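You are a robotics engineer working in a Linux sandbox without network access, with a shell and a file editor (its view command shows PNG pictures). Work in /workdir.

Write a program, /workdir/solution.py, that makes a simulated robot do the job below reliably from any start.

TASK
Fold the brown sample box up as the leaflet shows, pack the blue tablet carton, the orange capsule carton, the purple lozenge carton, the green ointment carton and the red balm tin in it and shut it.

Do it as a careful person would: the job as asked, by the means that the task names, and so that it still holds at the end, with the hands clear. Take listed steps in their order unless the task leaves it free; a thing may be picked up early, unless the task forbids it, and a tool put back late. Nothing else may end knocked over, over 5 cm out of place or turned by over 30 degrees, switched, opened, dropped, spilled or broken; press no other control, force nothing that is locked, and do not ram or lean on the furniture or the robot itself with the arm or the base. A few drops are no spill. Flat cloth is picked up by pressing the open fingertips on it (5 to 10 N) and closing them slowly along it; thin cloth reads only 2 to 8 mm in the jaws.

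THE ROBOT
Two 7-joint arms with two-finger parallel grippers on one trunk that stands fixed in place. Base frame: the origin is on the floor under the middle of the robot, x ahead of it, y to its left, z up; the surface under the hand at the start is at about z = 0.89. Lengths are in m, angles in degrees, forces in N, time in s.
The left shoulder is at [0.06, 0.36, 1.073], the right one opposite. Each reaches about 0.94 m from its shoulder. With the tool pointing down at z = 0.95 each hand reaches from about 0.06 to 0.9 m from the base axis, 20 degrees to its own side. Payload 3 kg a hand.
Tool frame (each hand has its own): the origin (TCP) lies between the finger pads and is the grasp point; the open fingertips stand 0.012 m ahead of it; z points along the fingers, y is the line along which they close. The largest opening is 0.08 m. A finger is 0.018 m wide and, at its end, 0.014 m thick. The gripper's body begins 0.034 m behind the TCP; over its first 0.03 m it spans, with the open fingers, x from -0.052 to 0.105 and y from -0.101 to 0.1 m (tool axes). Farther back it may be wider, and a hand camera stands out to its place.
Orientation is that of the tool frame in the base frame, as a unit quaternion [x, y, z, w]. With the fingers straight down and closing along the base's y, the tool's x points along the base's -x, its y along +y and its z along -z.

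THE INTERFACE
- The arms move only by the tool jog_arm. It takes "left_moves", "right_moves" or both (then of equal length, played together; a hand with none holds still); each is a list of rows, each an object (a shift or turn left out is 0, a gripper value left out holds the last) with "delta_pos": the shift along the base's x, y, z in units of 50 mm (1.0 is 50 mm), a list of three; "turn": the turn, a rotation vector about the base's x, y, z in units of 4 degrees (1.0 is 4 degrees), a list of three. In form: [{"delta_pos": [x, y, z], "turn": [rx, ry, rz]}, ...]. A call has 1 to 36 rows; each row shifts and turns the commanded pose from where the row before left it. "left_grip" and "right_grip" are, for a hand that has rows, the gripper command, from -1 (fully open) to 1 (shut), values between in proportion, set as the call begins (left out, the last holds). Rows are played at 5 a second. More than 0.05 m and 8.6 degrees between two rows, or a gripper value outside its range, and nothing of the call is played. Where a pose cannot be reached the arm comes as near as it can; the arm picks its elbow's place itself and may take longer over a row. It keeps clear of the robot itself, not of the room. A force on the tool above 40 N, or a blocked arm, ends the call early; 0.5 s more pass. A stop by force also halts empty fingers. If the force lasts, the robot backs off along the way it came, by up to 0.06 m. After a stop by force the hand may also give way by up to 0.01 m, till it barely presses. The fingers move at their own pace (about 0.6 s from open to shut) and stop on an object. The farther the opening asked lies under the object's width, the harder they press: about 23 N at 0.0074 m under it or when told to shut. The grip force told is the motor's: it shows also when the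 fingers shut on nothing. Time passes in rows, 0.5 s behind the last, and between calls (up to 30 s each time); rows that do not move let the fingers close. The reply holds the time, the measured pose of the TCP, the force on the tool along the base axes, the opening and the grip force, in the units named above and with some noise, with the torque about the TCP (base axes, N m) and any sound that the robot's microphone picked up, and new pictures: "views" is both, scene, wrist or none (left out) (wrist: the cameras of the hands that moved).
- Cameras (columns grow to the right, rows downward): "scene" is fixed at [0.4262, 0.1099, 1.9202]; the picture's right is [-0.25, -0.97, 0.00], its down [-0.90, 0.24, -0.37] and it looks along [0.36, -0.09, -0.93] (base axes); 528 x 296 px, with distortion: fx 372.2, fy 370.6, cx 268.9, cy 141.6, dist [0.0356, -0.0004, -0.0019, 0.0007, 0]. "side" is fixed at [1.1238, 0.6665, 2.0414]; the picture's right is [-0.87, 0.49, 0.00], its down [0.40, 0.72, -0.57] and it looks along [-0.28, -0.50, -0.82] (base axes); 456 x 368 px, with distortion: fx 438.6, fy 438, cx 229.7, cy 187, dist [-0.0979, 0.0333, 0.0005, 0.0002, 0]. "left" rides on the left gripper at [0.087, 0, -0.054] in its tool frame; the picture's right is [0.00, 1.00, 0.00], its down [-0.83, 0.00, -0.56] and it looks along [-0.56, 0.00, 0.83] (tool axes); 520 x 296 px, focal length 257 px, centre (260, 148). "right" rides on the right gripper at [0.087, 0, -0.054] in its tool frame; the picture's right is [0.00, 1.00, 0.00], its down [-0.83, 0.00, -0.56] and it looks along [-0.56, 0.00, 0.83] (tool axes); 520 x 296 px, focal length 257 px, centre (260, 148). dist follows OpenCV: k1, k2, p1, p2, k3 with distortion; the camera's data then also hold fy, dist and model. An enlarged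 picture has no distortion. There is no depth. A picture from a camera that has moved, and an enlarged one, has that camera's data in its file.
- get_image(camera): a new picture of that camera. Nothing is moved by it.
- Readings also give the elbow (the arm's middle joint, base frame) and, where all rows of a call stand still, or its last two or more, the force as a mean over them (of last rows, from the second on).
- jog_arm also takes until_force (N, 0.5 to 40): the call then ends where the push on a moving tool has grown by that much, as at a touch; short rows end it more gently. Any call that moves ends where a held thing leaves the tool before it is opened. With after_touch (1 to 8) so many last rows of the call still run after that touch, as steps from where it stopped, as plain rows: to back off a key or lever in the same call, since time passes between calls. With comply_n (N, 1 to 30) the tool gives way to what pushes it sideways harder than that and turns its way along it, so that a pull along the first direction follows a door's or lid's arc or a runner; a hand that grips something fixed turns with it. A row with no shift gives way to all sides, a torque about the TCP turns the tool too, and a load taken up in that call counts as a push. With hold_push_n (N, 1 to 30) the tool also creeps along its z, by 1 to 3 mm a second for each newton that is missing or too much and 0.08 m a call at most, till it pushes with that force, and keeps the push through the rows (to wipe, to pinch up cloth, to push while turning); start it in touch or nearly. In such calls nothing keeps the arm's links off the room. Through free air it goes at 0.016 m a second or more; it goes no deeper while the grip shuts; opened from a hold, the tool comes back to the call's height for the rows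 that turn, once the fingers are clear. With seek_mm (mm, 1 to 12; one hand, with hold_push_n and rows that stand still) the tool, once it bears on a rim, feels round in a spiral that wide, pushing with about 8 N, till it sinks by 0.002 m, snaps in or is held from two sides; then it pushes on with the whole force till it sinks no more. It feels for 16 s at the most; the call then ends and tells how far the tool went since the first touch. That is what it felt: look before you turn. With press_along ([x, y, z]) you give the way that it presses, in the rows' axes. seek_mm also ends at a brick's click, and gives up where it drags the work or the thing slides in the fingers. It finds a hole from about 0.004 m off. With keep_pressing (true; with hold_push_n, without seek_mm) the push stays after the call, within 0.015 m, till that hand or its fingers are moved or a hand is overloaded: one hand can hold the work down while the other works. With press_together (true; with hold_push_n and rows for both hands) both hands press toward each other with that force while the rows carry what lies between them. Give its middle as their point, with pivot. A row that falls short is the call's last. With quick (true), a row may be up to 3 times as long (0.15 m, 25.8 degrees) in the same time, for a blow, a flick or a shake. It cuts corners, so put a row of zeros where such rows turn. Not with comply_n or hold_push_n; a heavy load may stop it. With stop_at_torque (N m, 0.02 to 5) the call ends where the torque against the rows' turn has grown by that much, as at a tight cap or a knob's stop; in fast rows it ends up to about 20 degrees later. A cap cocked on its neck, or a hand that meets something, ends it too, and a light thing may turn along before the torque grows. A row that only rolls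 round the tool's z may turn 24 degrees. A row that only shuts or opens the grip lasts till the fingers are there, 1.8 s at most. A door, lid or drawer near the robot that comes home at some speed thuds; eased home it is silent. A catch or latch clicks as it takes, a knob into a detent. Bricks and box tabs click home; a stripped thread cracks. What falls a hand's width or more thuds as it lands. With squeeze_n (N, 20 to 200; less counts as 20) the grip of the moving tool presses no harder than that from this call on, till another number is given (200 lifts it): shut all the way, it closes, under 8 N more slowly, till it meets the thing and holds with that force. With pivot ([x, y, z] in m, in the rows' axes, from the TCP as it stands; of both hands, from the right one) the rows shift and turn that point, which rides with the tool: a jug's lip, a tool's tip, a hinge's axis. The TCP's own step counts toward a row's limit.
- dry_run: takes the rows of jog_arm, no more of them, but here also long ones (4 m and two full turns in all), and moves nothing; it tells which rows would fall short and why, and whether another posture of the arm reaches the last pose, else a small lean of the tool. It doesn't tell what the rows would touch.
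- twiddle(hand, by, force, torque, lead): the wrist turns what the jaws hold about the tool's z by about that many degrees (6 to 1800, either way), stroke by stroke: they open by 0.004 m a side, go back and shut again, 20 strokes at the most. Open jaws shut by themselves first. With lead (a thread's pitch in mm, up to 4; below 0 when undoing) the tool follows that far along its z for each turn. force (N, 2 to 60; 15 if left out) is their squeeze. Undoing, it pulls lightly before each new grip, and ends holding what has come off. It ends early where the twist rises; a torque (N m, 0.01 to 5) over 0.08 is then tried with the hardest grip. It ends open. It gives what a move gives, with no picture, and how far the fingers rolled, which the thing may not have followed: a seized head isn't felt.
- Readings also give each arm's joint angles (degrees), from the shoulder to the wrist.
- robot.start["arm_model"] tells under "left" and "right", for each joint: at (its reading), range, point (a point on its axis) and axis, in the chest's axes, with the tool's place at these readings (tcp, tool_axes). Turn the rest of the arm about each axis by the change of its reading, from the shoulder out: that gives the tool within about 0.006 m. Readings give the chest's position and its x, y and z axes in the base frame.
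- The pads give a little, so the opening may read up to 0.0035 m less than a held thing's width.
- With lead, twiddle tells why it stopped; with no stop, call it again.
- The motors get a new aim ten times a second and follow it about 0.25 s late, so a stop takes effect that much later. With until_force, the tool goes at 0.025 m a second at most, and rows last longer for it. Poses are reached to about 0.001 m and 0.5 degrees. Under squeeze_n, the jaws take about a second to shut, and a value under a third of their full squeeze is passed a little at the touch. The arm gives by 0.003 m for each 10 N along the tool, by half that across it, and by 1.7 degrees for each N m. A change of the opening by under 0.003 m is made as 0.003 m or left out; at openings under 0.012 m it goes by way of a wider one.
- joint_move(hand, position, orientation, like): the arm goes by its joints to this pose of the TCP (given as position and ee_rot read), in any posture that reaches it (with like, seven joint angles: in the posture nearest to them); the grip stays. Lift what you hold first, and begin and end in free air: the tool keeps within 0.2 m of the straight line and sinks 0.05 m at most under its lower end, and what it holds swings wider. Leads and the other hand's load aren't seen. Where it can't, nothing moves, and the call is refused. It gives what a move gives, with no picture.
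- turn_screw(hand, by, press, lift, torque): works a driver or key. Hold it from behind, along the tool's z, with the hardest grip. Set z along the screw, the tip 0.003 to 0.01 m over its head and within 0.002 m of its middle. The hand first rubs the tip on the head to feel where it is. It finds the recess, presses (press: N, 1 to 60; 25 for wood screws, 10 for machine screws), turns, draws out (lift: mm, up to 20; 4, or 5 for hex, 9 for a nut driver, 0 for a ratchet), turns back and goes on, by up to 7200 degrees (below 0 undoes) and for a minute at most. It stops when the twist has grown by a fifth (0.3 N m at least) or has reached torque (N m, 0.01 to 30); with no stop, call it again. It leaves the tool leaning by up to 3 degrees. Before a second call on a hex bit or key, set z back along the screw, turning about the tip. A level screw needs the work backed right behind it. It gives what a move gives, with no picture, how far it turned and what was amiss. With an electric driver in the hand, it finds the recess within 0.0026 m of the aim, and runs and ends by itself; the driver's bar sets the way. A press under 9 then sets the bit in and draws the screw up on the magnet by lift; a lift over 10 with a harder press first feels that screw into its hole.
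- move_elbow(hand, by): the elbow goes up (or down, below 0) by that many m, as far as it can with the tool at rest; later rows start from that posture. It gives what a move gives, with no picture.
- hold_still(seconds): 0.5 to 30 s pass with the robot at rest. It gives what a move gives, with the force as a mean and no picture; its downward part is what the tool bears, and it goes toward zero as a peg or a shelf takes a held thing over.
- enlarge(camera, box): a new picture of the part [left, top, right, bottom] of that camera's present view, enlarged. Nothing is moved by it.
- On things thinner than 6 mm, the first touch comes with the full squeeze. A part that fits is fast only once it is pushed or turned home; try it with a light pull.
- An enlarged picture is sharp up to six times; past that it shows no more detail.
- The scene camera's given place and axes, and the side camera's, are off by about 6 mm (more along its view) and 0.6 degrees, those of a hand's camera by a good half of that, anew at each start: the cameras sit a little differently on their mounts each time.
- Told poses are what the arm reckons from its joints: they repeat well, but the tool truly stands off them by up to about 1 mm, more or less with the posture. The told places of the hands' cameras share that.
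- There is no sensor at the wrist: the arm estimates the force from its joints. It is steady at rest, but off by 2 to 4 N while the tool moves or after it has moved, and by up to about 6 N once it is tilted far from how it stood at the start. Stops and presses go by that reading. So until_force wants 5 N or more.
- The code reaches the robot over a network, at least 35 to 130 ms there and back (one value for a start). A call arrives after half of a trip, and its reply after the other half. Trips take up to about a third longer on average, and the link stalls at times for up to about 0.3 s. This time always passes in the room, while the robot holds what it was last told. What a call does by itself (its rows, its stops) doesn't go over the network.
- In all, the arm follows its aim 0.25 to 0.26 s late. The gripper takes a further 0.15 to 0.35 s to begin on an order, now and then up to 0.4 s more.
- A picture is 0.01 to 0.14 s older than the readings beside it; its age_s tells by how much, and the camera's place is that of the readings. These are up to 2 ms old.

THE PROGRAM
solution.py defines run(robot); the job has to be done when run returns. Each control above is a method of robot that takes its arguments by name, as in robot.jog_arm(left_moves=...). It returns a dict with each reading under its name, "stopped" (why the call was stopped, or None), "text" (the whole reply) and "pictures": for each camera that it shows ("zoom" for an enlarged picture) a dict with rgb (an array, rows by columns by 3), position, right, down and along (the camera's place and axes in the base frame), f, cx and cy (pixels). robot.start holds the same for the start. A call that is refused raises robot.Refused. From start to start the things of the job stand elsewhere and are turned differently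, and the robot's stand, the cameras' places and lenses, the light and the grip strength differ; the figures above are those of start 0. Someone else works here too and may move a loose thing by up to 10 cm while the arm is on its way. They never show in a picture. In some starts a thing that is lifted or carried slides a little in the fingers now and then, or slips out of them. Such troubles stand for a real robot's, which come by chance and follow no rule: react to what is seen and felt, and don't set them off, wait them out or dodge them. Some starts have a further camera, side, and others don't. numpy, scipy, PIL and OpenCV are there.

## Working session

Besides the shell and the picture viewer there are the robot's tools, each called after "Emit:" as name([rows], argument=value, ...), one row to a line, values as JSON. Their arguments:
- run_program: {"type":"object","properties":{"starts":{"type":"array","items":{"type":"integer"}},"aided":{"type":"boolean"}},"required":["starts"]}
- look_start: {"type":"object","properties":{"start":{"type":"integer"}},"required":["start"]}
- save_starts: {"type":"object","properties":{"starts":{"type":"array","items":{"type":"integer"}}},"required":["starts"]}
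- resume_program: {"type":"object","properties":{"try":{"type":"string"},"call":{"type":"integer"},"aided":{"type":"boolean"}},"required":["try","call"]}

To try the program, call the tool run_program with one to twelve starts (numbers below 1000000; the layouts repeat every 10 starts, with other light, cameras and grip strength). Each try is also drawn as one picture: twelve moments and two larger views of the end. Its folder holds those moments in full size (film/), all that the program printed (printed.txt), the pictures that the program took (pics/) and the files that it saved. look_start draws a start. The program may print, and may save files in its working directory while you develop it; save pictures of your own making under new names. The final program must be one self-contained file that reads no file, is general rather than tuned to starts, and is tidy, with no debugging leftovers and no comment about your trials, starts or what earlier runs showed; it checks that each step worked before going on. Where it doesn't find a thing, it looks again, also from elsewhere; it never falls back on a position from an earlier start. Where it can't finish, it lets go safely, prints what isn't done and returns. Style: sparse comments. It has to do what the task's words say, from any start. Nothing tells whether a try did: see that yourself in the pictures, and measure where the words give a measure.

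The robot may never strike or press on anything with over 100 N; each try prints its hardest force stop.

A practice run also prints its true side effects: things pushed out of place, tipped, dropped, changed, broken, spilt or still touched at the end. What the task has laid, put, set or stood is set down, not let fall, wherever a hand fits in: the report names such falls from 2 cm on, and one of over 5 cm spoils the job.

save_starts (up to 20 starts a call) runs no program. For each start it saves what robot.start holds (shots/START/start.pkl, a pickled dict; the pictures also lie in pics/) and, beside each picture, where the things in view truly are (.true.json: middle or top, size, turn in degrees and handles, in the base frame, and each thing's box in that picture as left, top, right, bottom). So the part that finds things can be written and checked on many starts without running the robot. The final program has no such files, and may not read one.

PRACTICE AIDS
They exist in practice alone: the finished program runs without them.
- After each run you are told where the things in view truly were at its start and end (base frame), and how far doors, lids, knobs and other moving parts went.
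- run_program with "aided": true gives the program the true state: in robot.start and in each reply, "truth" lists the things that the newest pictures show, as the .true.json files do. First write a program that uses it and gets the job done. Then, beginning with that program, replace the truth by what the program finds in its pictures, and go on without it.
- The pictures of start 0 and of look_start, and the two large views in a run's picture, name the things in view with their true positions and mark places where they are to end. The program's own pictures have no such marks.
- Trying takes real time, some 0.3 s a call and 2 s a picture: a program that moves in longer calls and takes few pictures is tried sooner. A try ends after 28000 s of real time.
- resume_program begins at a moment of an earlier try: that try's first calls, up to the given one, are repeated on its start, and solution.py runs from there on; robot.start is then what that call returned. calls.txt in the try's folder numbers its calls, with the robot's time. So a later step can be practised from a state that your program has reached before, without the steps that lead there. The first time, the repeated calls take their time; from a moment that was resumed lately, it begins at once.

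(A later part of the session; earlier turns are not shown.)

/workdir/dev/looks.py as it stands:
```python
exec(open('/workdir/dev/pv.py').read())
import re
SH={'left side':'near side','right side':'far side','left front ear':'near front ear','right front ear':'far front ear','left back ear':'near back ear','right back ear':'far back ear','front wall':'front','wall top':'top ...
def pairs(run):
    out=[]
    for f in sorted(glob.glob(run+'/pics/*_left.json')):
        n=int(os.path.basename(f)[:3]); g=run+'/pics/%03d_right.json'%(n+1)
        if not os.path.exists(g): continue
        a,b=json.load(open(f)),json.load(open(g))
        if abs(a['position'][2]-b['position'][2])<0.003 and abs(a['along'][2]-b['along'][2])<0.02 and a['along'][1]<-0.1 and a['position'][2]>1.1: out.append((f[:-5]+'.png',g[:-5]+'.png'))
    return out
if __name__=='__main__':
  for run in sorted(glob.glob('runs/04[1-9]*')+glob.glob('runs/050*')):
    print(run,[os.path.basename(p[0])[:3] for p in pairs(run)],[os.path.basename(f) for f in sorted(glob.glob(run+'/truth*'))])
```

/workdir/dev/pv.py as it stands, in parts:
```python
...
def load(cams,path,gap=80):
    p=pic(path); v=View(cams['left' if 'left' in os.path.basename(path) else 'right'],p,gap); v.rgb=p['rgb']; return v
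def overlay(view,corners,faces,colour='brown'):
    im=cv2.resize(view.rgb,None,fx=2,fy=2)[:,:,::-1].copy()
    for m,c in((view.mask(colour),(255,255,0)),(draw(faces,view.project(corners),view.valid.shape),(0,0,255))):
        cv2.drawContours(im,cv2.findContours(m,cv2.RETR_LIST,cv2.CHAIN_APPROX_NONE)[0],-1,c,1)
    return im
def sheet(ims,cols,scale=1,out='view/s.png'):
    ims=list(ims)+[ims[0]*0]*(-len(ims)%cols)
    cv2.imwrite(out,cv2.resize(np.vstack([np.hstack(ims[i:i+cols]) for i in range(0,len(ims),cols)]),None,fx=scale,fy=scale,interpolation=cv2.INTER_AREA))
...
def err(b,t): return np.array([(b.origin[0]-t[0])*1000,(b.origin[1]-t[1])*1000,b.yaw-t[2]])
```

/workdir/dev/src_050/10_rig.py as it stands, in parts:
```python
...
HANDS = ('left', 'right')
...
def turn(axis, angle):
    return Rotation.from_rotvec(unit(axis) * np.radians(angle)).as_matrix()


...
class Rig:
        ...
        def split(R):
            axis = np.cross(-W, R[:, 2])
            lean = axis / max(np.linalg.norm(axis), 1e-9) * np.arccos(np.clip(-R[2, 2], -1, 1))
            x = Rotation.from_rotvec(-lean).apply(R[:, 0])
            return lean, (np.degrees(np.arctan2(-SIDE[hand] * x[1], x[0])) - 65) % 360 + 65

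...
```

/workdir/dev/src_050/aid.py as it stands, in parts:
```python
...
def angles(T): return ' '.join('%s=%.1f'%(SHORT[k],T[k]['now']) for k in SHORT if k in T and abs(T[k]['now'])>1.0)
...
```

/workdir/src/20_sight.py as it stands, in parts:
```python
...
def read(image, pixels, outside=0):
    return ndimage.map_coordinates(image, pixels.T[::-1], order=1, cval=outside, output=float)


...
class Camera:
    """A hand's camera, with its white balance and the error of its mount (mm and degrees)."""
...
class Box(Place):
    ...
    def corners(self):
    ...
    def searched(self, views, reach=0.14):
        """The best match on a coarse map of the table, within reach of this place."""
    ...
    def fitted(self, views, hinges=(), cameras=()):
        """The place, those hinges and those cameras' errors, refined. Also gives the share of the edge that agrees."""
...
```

```bash
cd /workdir && cat >> dev/looks.py <<'E'

PIV={'front wall':(0,-74),'back wall':(0,74),'left side':(-96.5,0),'right side':(96.5,0),'lid':(0,121),'wall top':(0,-121),'lid flap':(0,259),'left lid wing':(-92,190),'right lid wing':(92,190)}
def truebox(T):
    b=T['brown sample box']; A=[(0,0)];Q=[b['centre'][:2]]
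    flat=lambda *ks: all(k in T and abs(T[k]['now'])<4 for k in ks)
    for k,ok in (('front wall',1),('back wall',1),('left side',1),('right side',1),('lid',flat('back wall')),('wall top',flat('front wall')),('lid flap',flat('back wall','lid')),('left lid wing',flat('back wall','lid')),('right lid wing',flat('back wall','lid'))):
        if k in T and ok: A.append(PIV[k]);Q.append(T[k]['pivot'][:2])
    A=np.array(A)/1000;Q=np.array(Q);a=A-A.mean(0);q=Q-Q.mean(0)
    yaw=np.degrees(np.arctan2((a[:,0]*q[:,1]-a[:,1]*q[:,0]).sum(),(a*q).sum())) if len(A)>2 else b['yaw']
    yaw=np.clip(yaw,b['yaw']-.5,b['yaw']+.5)
    return (*(Q.mean(0)-turn(W,yaw)[:2,:2]@A.mean(0)),yaw),{SH[k]:t['now'] for k,t in T.items() if k in SH}
E
cat runs/050_start33/calls.txt | sed -n '390,430p' | cut -c1-110; grep -n "get_image" runs/047_start33/calls.txt | sed -n '1,400p' | awk 'NR%1==0' | tail -60 | cut -c1-100 | head -40
```

```text
390 753.7 s get_image
391 753.8 s get_image
392 753.8 s get_image
393 753.9 s get_image
394 761.1 s jog_arm
395 761.2 s get_image
396 762.5 s jog_arm
397 764.3 s jog_arm
398 765.9 s jog_arm
399 767.1 s jog_arm
400 767.1 s get_image
401 772.7 s jog_arm
402 772.8 s get_image
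403 776.0 s jog_arm
404 777.7 s jog_arm
405 779.4 s jog_arm
406 780.6 s jog_arm
407 782.0 s jog_arm
408 786.0 s jog_arm
409 787.6 s jog_arm
410 787.7 s get_image
411 794.9 s jog_arm
412 795.1 s get_image
413 795.2 s get_image
414 795.2 s get_image
415 795.3 s get_image
416 795.4 s get_image
417 804.4 s jog_arm
418 807.3 s jog_arm
419 807.4 s get_image
420 808.9 s jog_arm
421 810.7 s jog_arm
422 812.1 s jog_arm
423 813.2 s jog_arm
424 813.3 s get_image
425 816.9 s jog_arm
426 820.7 s jog_arm
427 822.9 s jog_arm
428 826.2 s jog_arm
429 826.3 s get_image
430 830.5 s jog_arm
321:321 621.1 s get_image
326:326 627.9 s get_image
329:329 632.9 s get_image
336:336 658.6 s get_image
337:337 658.7 s get_image
338:338 658.8 s get_image
339:339 658.9 s get_image
343:343 669.1 s get_image
345:345 671.1 s get_image
348:348 673.7 s get_image
350:350 680.2 s get_image
359:359 700.0 s get_image
360:360 700.0 s get_image
361:361 700.1 s get_image
362:362 700.2 s get_image
364:364 702.3 s get_image
366:366 709.5 s get_image
371:371 715.3 s get_image
373:373 720.4 s get_image
381:381 731.0 s get_image
383:383 738.8 s get_image
384:384 738.9 s get_image
385:385 739.1 s get_image
386:386 739.1 s get_image
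388:388 741.0 s get_image
390:390 748.3 s get_image
395:395 754.2 s get_image
397:397 760.8 s get_image
405:405 774.4 s get_image
407:407 775.8 s get_image
408:408 775.9 s get_image
409:409 775.9 s get_image
410:410 776.0 s get_image
412:412 777.1 s get_image
415:415 788.8 s get_image
420:420 795.0 s get_image
425:425 805.7 s get_image
433:433 820.9 s get_image
436:436 823.2 s get_image
437:437 823.3 s get_image
```

```bash
cd /workdir && cat > dev/t1.py <<'E'
__name__='x'
exec(open('/workdir/dev/looks.py').read())
def data(start):
    run='runs/041_start%d'%start
    D=[(p,f) for p,f in zip(pairs(run),sorted(glob.glob(run+'/truth*')))]
    if start==33:
        for r,ks in (('043',{'233':'0395','243':'0413'}),('045',{'300':'0512'}),('047',{'357':'0602','387':'0658'}),('050',{'395':'0712','422':'0753','446':'0794','470':'0849','498':'0895','524':'0931','550':'0932','626':'1002'})):
            run='runs/%s_start33'%r
            for p in pairs(run):
                k=os.path.basename(p[0])[:3]
                if k in ks: D.append((p,run+'/truth_%s.pkl'%ks[k]))
    return D
if len(sys.argv)>1:
  for start in map(int,sys.argv[1:]):
    cams={h:Camera() for h in HANDS}
    D=data(start)
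    vs=[load(cams,'runs/041_start%d/pics/000_%s.png'%(start,h)) for h in HANDS]+[load(cams,p) for p in D[0][0]]
    t,A=truebox(pickle.load(open(D[0][1],'rb')))
    b=Box(0.68,0,0).searched(vs); b,ag=b.fitted(vs); b,ag=b.fitted(vs,cameras=list(cams.values()))
    print(start,'cal',err(b,t),'%.2f'%ag,[c.error for c in cams.values()])
    ims=[]; known={}
    for p,f in D[1:]:
        t,A=truebox(pickle.load(open(f,'rb'))); known.update(A)
        vs=[load(cams,q) for q in p]
        hinges=[k for k in known if known[k]>4]
        g=Box(t[0]+.01,t[1]-.01,t[2]+3,{k:known[k]+(3 if k in hinges else 0) for k in known})
        b=g.searched(vs); b,ag=b.fitted(vs,hinges)
        print(p[0][5:],err(b,t),'%.2f'%ag,' '.join('%s %.0f/%.0f'%(''.join(w[0] for w in k.split()) if ' ' in k else k,b.angles[k],known[k]) for k in hinges))
        ims+=[overlay(v,b.corners(),Box.FACES) for v in vs]
    sheet(ims[:12],2,0.7,'view/s%d.png'%start)
    if len(ims)>12: sheet(ims[12:],3,0.6,'view/s%db.png'%start)
E
python3 dev/t1.py 31 33 36 37 38
```

```text
31 cal [-0.31  0.44 -0.36] 0.96 [array([-2.78, -1.55, -1.84,  0.22, -0.22,  0.01]), array([-0.28, -1.2 , -4.07,  0.29, -0.05,  0.28])]
041_start31/pics/122_left.png [-1.79 -0.37  0.12] 0.58 
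041_start31/pics/152_left.png [-0.76 -0.09 -0.16] 0.58 
041_start31/pics/181_left.png [-1.25  0.06  0.06] 0.59 ffe 88/85 nfe 88/85
041_start31/pics/220_left.png [-2.43 -0.69 -0.53] 0.62 inner 63/60 top 57/55 ffe 88/85 nfe 88/85 front 54/52
33 cal [-0.7   0.5  -0.24] 0.95 [array([ 2.06, -3.37, -4.45, -0.1 , -0.03,  0.54]), array([ 0.01,  1.87, -1.83,  0.32,  0.35,  0.84])]
041_start33/pics/121_left.png [-0.59  0.41 -0.31] 0.56 
041_start33/pics/150_left.png [-1.18  0.26  0.19] 0.59 
041_start33/pics/179_left.png [-0.57  0.75 -0.43] 0.58 nfe 88/85 ffe 88/85
041_start33/pics/218_left.png [-1.34 -0.2  -0.3 ] 0.77 inner 43/42 top 58/57 nfe 88/86 ffe 88/85 front 52/50 fs 83/83
043_start33/pics/233_left.png [-0.8   0.98 -0.25] 0.85 inner 92/89 top 93/90 nfe 93/90 ffe 93/90 front 87/89 fs 89/83 ns 89/90
043_start33/pics/243_left.png [-1.05  0.85 -0.22] 0.92 inner 93/90 top 92/89 nfe 93/90 ffe 93/90 front 93/89 fs 90/89 ns 90/90 nbe 87/85 fbe 87/85
045_start33/pics/300_left.png [-0.49  1.23 -0.4 ] 0.93 inner 93/90 flap 54/52 top 92/89 nfe 93/90 ffe 93/90 front 87/89 fs 89/89 ns 89/90 nbe 88/85 fbe 88/85
047_start33/pics/357_left.png [-0.05  1.08 -0.46] 0.99 inner 93/90 flap 53/52 top 92/89 nfe 93/90 ffe 93/90 front 88/89 nw 92/92 fs 90/89 ns 88/89 nbe 87/85 fbe 88/85
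047_start33/pics/387_left.png [-0.32  1.01 -0.24] 1.00 inner 93/90 flap 52/52 top 92/89 nfe 93/90 ffe 93/90 front 88/89 fw 92/91 nw 92/92 fs 90/89 ns 88/89 nbe 87/85 fbe 87/85
050_start33/pics/395_left.png [  -5.86 -127.21   -3.05] 0.52 inner 93/90 flap 55/52 top 92/89 nfe 93/90 ffe 93/90 front 87/89 lid 6/9 fw 94/91 nw 95/92 fs 90/89 ns 89/89 nbe 88/85 fbe 89/85 back 32/40
050_start33/pics/422_left.png [-0.25  0.95 -0.27] 0.99 inner 94/91 flap 55/52 top 91/88 nfe 92/90 ffe 93/90 front 90/89 lid 9/9 fw 93/91 nw 91/92 fs 89/89 ns 88/89 nbe 88/85 fbe 88/85 back 40/40
050_start33/pics/446_left.png [-1.61  1.89 -0.47] 0.90 inner 94/91 flap 55/52 top 91/88 nfe 93/90 ffe 93/90 front 89/89 lid 11/9 fw 91/91 nw 91/92 fs 89/89 ns 91/89 nbe 88/85 fbe 88/85 back 39/40
050_start33/pics/470_left.png [-1.06  2.64 -0.39] 0.91 inner 94/91 flap 54/52 top 91/88 nfe 93/90 ffe 93/90 front 88/89 lid 12/9 fw 92/91 nw 91/92 fs 90/89 ns 91/89 nbe 88/85 fbe 88/85 back 38/40
050_start33/pics/498_left.png [-0.98  2.14 -0.35] 0.91 inner 94/91 flap 53/52 top 91/88 nfe 93/90 ffe 93/90 front 88/89 lid 10/9 fw 92/91 nw 91/92 fs 89/89 ns 91/89 nbe 88/85 fbe 88/85 back 39/40
050_start33/pics/524_left.png [-1.44  1.9  -0.23] 0.92 inner 94/91 flap 53/52 top 91/88 nfe 93/90 ffe 93/90 front 89/89 lid 12/9 fw 92/91 nw 90/92 fs 88/89 ns 91/89 nbe 88/85 fbe 88/85 back 38/40
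050_start33/pics/550_left.png [-1.96  1.82 -0.2 ] 0.89 inner 94/91 flap 53/52 top 91/88 nfe 93/90 ffe 93/90 front 90/89 lid 11/9 fw 91/91 nw 91/92 fs 88/89 ns 91/89 nbe 88/85 fbe 88/85 back 39/40
050_start33/pics/626_left.png [-0.44  1.07 -0.53] 0.99 inner 94/91 flap 90/88 top 91/88 nfe 93/90 ffe 93/90 front 87/89 lid 95/92 fw 93/90 nw 94/91 fs 89/89 ns 89/89 nbe 88/85 fbe 88/85 back 87/87
36 cal [ 0.63 -0.82  0.16] 0.94 [array([ 2.97,  0.09,  1.47,  0.3 ,  0.15, -0.61]), array([-0.52, -2.05,  3.67, -0.06, -0.1 , -0.43])]
041_start36/pics/121_left.png [-0.6  -1.05  0.54] 0.54 
041_start36/pics/151_left.png [ 0.15 -1.47  0.39] 0.53 
041_start36/pics/180_left.png [ 0.01 -1.25  0.44] 0.54 ffe 88/85 nfe 88/85
041_start36/pics/220_left.png [ 0.24 -1.02  0.58] 0.54 inner 110/107 top 73/70 ffe 93/90 nfe 93/90 front 93/90
041_start36/pics/230_left.png [ 0.29 -1.11  0.6 ] 0.52 inner 110/107 top 73/70 ffe 93/90 nfe 93/90 front 93/90
37 cal [ 0.95  0.14 -0.21] 0.99 [array([ 0.97, -1.03,  1.09, -0.07, -0.19,  0.4 ]), array([-0.32,  1.3 ,  1.02,  0.23, -0.32,  0.43])]
041_start37/pics/121_left.png [0.27 0.25 0.15] 0.55 
041_start37/pics/151_left.png [-0.14  0.37  0.15] 0.55 
041_start37/pics/180_left.png [ 0.6   0.1  -0.18] 0.57 nfe 88/85 ffe 88/85
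041_start37/pics/219_left.png [-1.27 -0.11 -0.03] 0.60 inner 63/60 top 58/55 nfe 88/85 ffe 88/85 front 53/52
38 cal [-0.66  0.84 -0.44] 0.98 [array([-0.95,  0.58,  2.36,  0.21,  0.11,  0.24]), array([-0.55, -3.5 , -2.48,  0.1 , -0.07,  0.76])]
041_start38/pics/121_left.png [-1.11  0.62 -0.22] 0.61 
041_start38/pics/151_left.png [-0.48  0.92 -0.18] 0.61 
041_start38/pics/179_left.png [-0.87  0.19 -0.1 ] 0.62 nfe 88/85 ffe 88/85
041_start38/pics/218_left.png [-0.64  0.55 -0.66] 0.64 inner 47/44 top 59/57 nfe 89/86 ffe 89/86 front 52/52
```

```bash
cd /workdir && python3 - <<'E'
s=open('dev/t1.py').read()
s=s.replace("""    for p,f in D[1:]:
        t,A=truebox(pickle.load(open(f,'rb'))); known.update(A)""","""    for i,(p,f) in enumerate(D[1:]):
        if i==0: known.update({'near side':85,'far side':85})
        t,A=truebox(pickle.load(open(f,'rb'))); known.update({k:a for k,a in A.items() if a>4})
        if i==1: known.update({'near back ear':85,'far back ear':85})""").replace("'395':'0712',","")
open('dev/t1.py','w').write(s)
E
python3 dev/t1.py 31 33 36 37 38
```

```text
31 cal [-0.31  0.44 -0.36] 0.96 [array([-2.78, -1.55, -1.84,  0.22, -0.22,  0.01]), array([-0.28, -1.2 , -4.07,  0.29, -0.05,  0.28])]
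041_start31/pics/122_left.png [-1.58 -0.4   0.14] 0.96 ns 82/85 fs 83/85
041_start31/pics/152_left.png [-0.73 -0.14 -0.15] 0.94 ns 81/85 fs 83/85 nbe 88/85 fbe 88/85
041_start31/pics/181_left.png [-1.06  0.13  0.03] 0.95 ns 83/85 fs 84/85 nbe 88/85 fbe 88/85 ffe 88/85 nfe 88/85
041_start31/pics/220_left.png [-2.17 -0.24 -0.46] 0.96 ns 87/85 fs 86/85 nbe 88/85 fbe 88/85 ffe 88/85 nfe 88/85 top 56/55 inner 62/60 front 54/52
33 cal [-0.7   0.5  -0.24] 0.95 [array([ 2.06, -3.37, -4.45, -0.1 , -0.03,  0.54]), array([ 0.01,  1.87, -1.83,  0.32,  0.35,  0.84])]
041_start33/pics/121_left.png [-0.61  0.45 -0.33] 0.93 ns 82/85 fs 82/85
041_start33/pics/150_left.png [-0.97  0.3   0.23] 0.94 ns 83/85 fs 83/85 nbe 87/85 fbe 87/85
041_start33/pics/179_left.png [-0.41  0.94 -0.4 ] 0.95 ns 83/85 fs 83/85 nbe 87/85 fbe 87/85 ffe 88/85 nfe 89/85
041_start33/pics/218_left.png [-1.21  0.04 -0.31] 0.97 ns 84/85 fs 83/83 nbe 87/85 fbe 87/85 ffe 88/85 nfe 89/86 inner 43/42 top 58/57 front 52/50
043_start33/pics/233_left.png [-0.68  0.88 -0.26] 0.92 ns 89/90 fs 89/83 nbe 87/85 fbe 88/85 ffe 93/90 nfe 93/90 inner 92/89 top 93/90 front 87/89
043_start33/pics/243_left.png [-1.02  0.92 -0.22] 0.92 ns 90/90 fs 90/89 nbe 88/85 fbe 88/85 ffe 93/90 nfe 93/90 inner 93/90 top 92/89 front 93/89
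045_start33/pics/300_left.png [-0.56  1.11 -0.4 ] 0.94 ns 89/90 fs 89/89 nbe 88/85 fbe 88/85 ffe 93/90 nfe 93/90 inner 93/90 top 92/89 front 87/89 flap 54/52
047_start33/pics/357_left.png [-0.04  1.09 -0.47] 0.99 ns 88/89 fs 90/89 nbe 87/85 fbe 88/85 ffe 93/90 nfe 93/90 inner 93/90 top 92/89 front 88/89 flap 53/52 nw 92/92
047_start33/pics/387_left.png [-0.32  1.01 -0.24] 1.00 ns 88/89 fs 90/89 nbe 87/85 fbe 87/85 ffe 93/90 nfe 93/90 inner 93/90 top 92/89 front 88/89 flap 52/52 nw 92/92 fw 92/91
050_start33/pics/422_left.png [ 0.41  1.11 -0.31] 0.92 ns 87/89 fs 90/89 nbe 88/85 fbe 88/85 ffe 93/90 nfe 92/90 inner 94/91 top 91/88 front 89/89 flap 55/52 nw 95/92 fw 94/91 lid 12/9
050_start33/pics/446_left.png [-0.19  2.51 -0.44] 0.52 ns 90/89 fs 91/89 nbe 88/85 fbe 88/85 ffe 93/90 nfe 93/90 inner 94/91 top 91/88 front 88/89 flap 55/52 nw 83/92 fw 83/91 lid 33/9
050_start33/pics/470_left.png [-0.38  3.16 -0.53] 0.54 ns 91/89 fs 91/89 nbe 88/85 fbe 87/85 ffe 93/90 nfe 93/90 inner 94/91 top 91/88 front 88/89 flap 55/52 nw 83/92 fw 83/91 lid 34/9
050_start33/pics/498_left.png [-0.12  2.62 -0.67] 0.53 ns 90/89 fs 91/89 nbe 88/85 fbe 88/85 ffe 93/90 nfe 93/90 inner 94/91 top 91/88 front 88/89 flap 55/52 nw 83/92 fw 82/91 lid 34/9
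050_start33/pics/524_left.png [-0.33  2.36 -0.56] 0.52 ns 90/89 fs 91/89 nbe 88/85 fbe 88/85 ffe 93/90 nfe 93/90 inner 94/91 top 91/88 front 88/89 flap 55/52 nw 84/92 fw 84/91 lid 35/9
050_start33/pics/550_left.png [-0.32  2.91 -0.22] 0.53 ns 90/89 fs 92/89 nbe 88/85 fbe 88/85 ffe 93/90 nfe 93/90 inner 94/91 top 91/88 front 88/89 flap 55/52 nw 85/92 fw 83/91 lid 34/9
050_start33/pics/626_left.png [-0.44  1.07 -0.53] 0.99 ns 89/89 fs 89/89 nbe 88/85 fbe 88/85 ffe 93/90 nfe 93/90 inner 94/91 top 91/88 front 87/89 flap 90/88 nw 94/91 fw 93/90 lid 95/92 back 87/87
36 cal [ 0.63 -0.82  0.16] 0.94 [array([ 2.97,  0.09,  1.47,  0.3 ,  0.15, -0.61]), array([-0.52, -2.05,  3.67, -0.06, -0.1 , -0.43])]
041_start36/pics/121_left.png [-0.55 -1.09  0.57] 0.92 ns 80/85 fs 83/85
041_start36/pics/151_left.png [ 0.1  -1.45  0.37] 0.89 ns 80/85 fs 84/85 nbe 88/85 fbe 87/85
041_start36/pics/180_left.png [ 0.24 -1.07  0.49] 0.90 ns 81/85 fs 84/85 nbe 88/85 fbe 87/85 nfe 88/85 ffe 88/85
041_start36/pics/220_left.png [ 0.56 -1.18  0.67] 0.88 ns 86/85 fs 90/85 nbe 88/85 fbe 87/85 nfe 93/90 ffe 93/90 top 73/70 front 91/90 inner 110/107
041_start36/pics/230_left.png [ 0.42 -1.27  0.61] 0.89 ns 86/85 fs 89/85 nbe 89/85 fbe 88/85 nfe 93/90 ffe 93/90 top 73/70 front 90/90 inner 110/107
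37 cal [ 0.95  0.14 -0.21] 0.99 [array([ 0.97, -1.03,  1.09, -0.07, -0.19,  0.4 ]), array([-0.32,  1.3 ,  1.02,  0.23, -0.32,  0.43])]
041_start37/pics/121_left.png [0.3  0.32 0.18] 0.92 ns 81/85 fs 83/85
041_start37/pics/151_left.png [-0.1   0.35  0.15] 0.90 ns 81/85 fs 83/85 nbe 88/85 fbe 88/85
041_start37/pics/180_left.png [ 0.72  0.24 -0.22] 0.89 ns 84/85 fs 84/85 nbe 88/85 fbe 88/85 nfe 88/85 ffe 88/85
041_start37/pics/219_left.png [-1.    0.   -0.04] 0.93 ns 88/85 fs 85/85 nbe 88/85 fbe 88/85 nfe 88/85 ffe 88/85 top 58/55 inner 62/60 front 52/52
38 cal [-0.66  0.84 -0.44] 0.98 [array([-0.95,  0.58,  2.36,  0.21,  0.11,  0.24]), array([-0.55, -3.5 , -2.48,  0.1 , -0.07,  0.76])]
041_start38/pics/121_left.png [-0.84  0.59 -0.16] 0.98 ns 84/85 fs 83/85
041_start38/pics/151_left.png [-0.34  0.94 -0.18] 0.96 ns 84/85 fs 84/85 nbe 88/85 fbe 89/85
041_start38/pics/179_left.png [-0.84  0.19 -0.1 ] 0.99 ns 84/85 fs 84/85 nbe 88/85 fbe 89/85 ffe 88/85 nfe 88/85
041_start38/pics/218_left.png [-0.4   0.68 -0.62] 0.97 ns 85/85 fs 85/85 nbe 88/85 fbe 89/85 ffe 89/86 nfe 89/86 inner 46/44 top 58/57 front 52/52
```

View /workdir/view/s33.png

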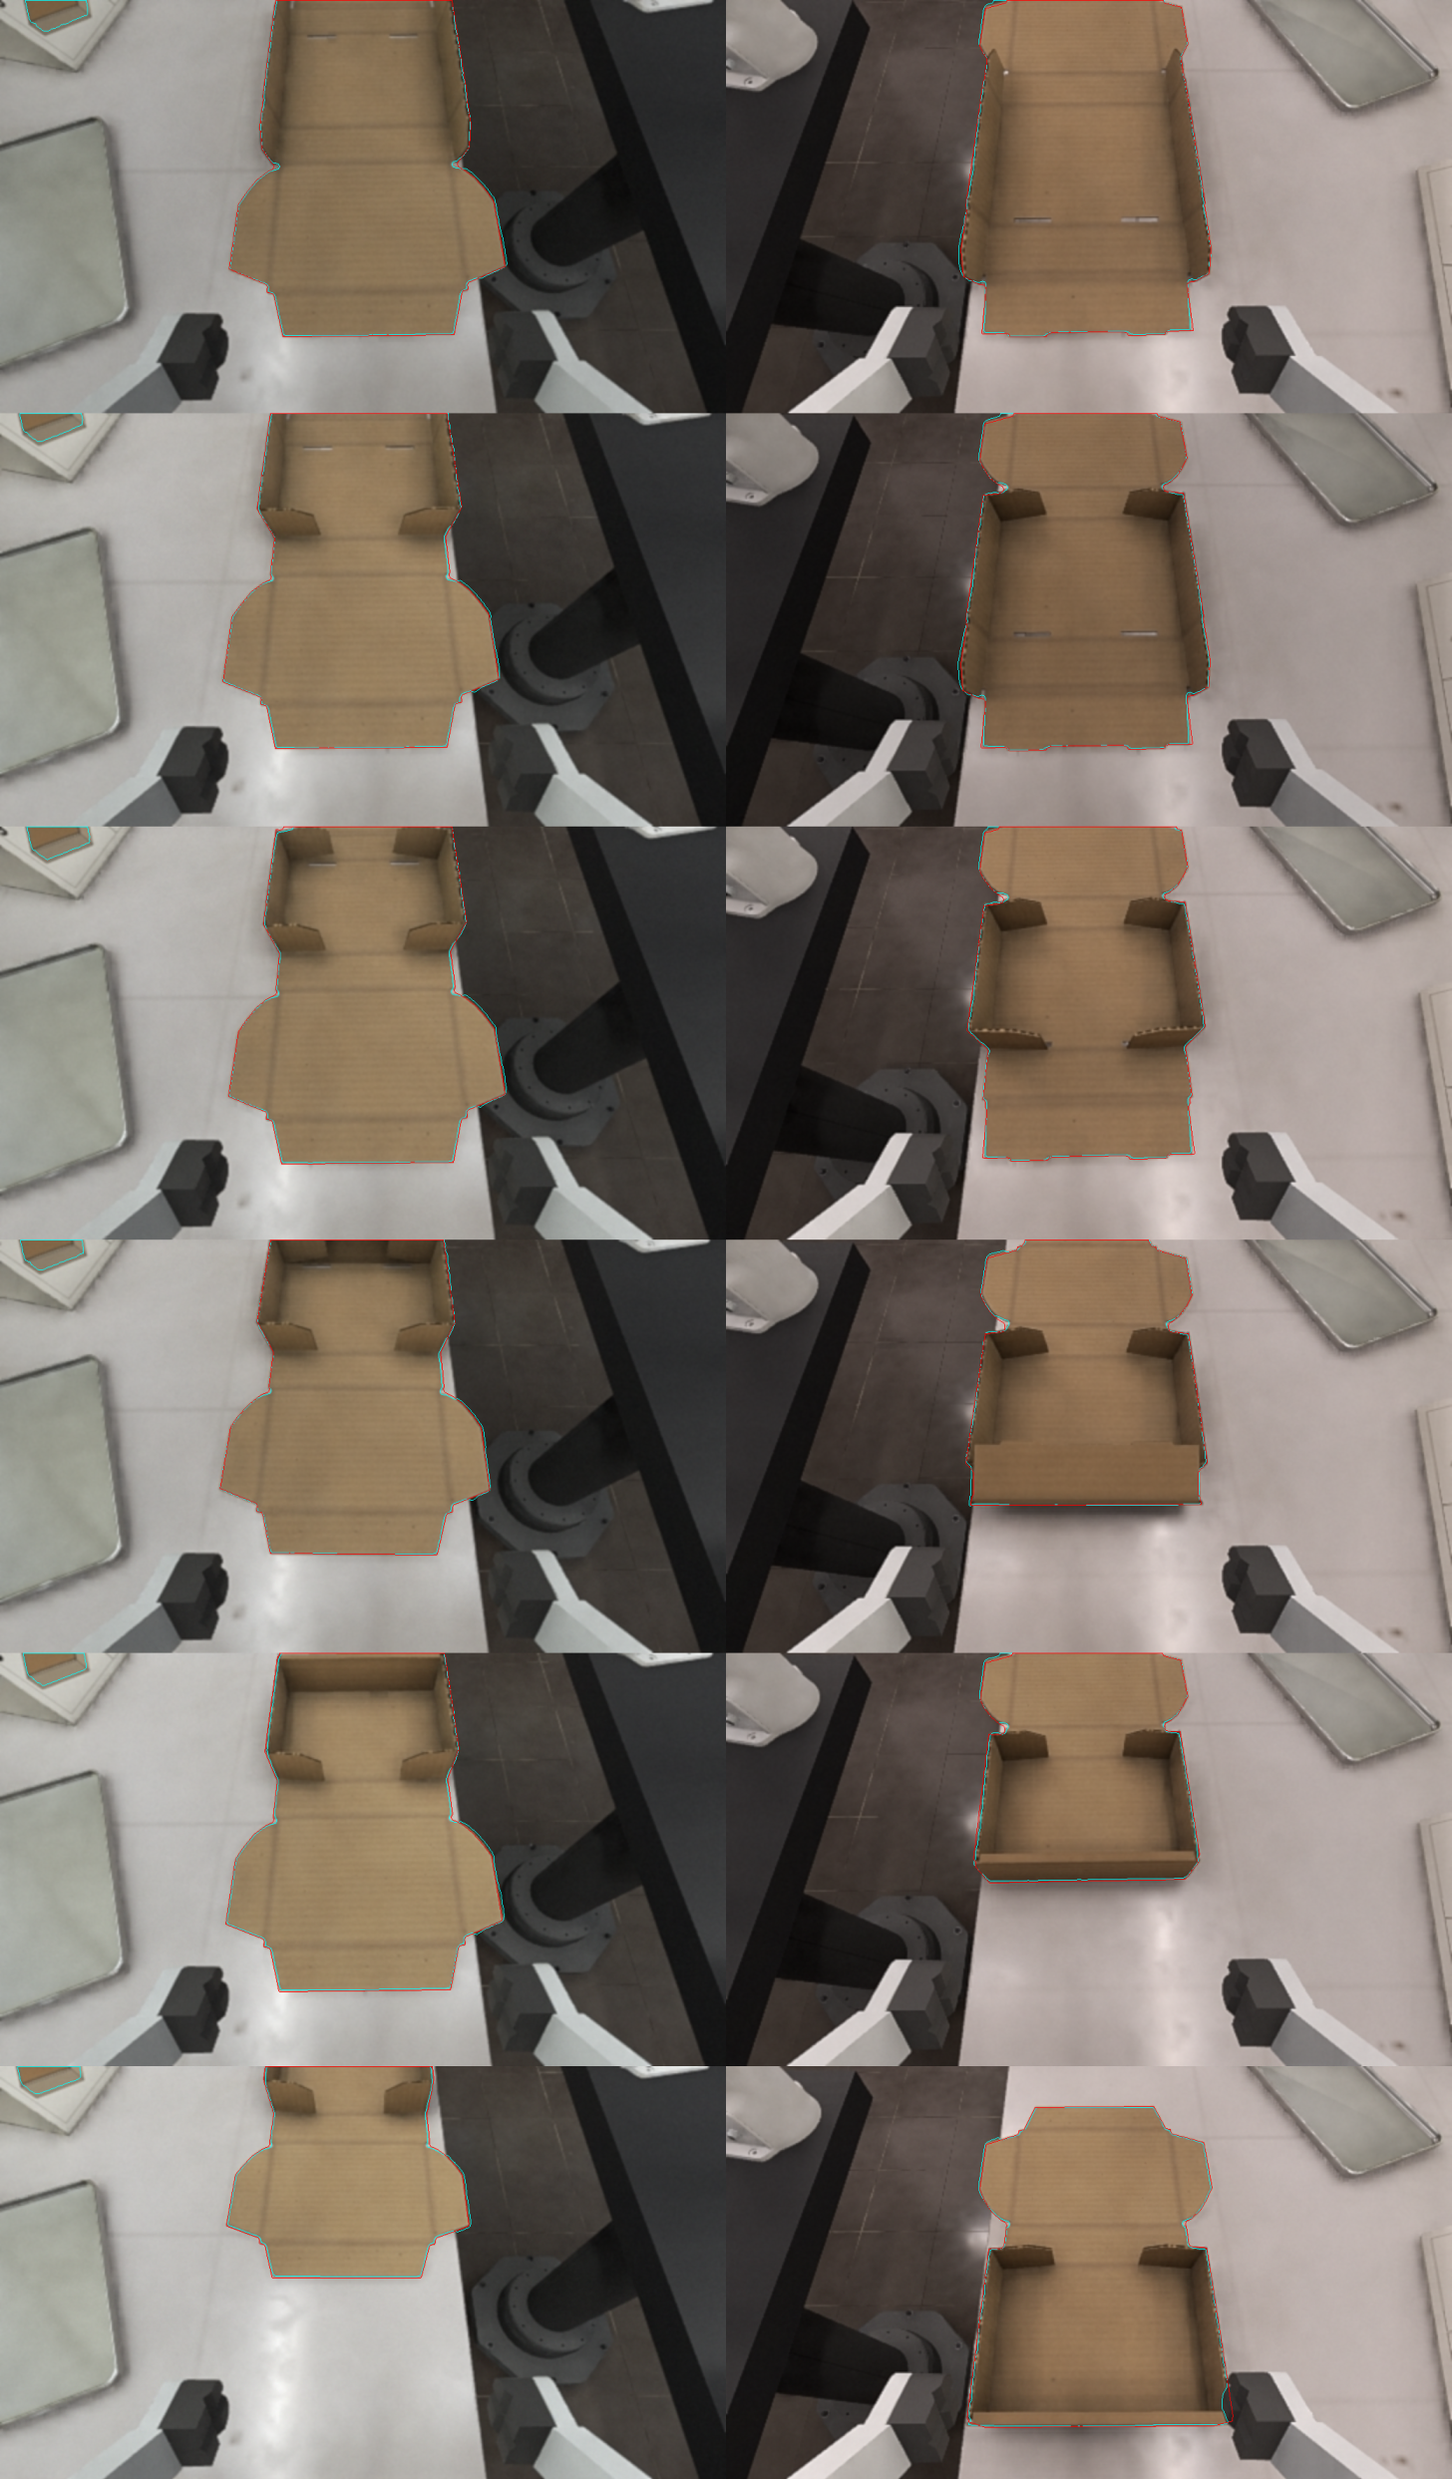

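```bash
cd /workdir && ls runs/050_start33/pics/*.png | xargs -n1 basename | tr '\n' ' '; python3 - <<'E'
exec(open('/workdir/dev/pv.py').read())
fs=[]
for n in (426,431,441,450,475,480,494,503,508,519,528,541):
    fs+=glob.glob('runs/050_start33/pics/%d_*.png'%n)
print(fs)
sheet([cv2.imread(f) for f in fs if cv2.imread(f).shape[1]==520],3,1.0)
E
```

```text
392_right.png 393_scene.png 394_side.png 395_left.png 396_right.png 402_left.png 404_left.png 407_left.png 409_left.png 420_scene.png 421_side.png 422_left.png 423_right.png 424_right.png 426_right.png 431_right.png 433_right.png 441_right.png 444_scene.png 445_side.png 446_left.png 447_right.png 448_right.png 450_right.png 455_right.png 457_right.png 465_right.png 468_scene.png 469_side.png 470_left.png 471_right.png 472_left.png 475_left.png 480_left.png 485_left.png 494_left.png 496_scene.png 497_side.png 498_left.png 499_right.png 500_left.png 503_left.png 508_left.png 513_left.png 519_left.png 522_scene.png 523_side.png 524_left.png 525_right.png 526_right.png 528_right.png 533_right.png 535_right.png 541_right.png 543_scene.png 544_side.png 545_left.png 546_right.png 548_scene.png 549_side.png 550_left.png 551_right.png 560_left.png 561_right.png 565_left.png 566_right.png 568_left.png 569_right.png 571_left.png 572_right.png 574_left.png 575_right.png 577_left.png 578_right.png 580_left.png 581_right.png 583_left.png 584_right.png 586_left.png 587_right.png 589_left.png 590_right.png 592_left.png 593_right.png 595_left.png 596_right.png 598_left.png 599_right.png 601_left.png 602_right.png 604_left.png 605_right.png 607_left.png 608_right.png 610_left.png 611_right.png 615_left.png 616_right.png 621_left.png 622_right.png 624_scene.png 625_side.png 626_left.png 627_right.png ['runs/050_start33/pics/426_right.png',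 'runs/050_start33/pics/431_right.png', 'runs/050_start33/pics/441_right.png', 'runs/050_start33/pics/450_right.png', 'runs/050_start33/pics/475_left.png', 'runs/050_start33/pics/480_left.png', 'runs/050_start33/pics/494_left.png', 'runs/050_start33/pics/503_left.png', 'runs/050_start33/pics/508_left.png', 'runs/050_start33/pics/519_left.png', 'runs/050_start33/pics/528_right.png', 'runs/050_start33/pics/541_right.png']
```

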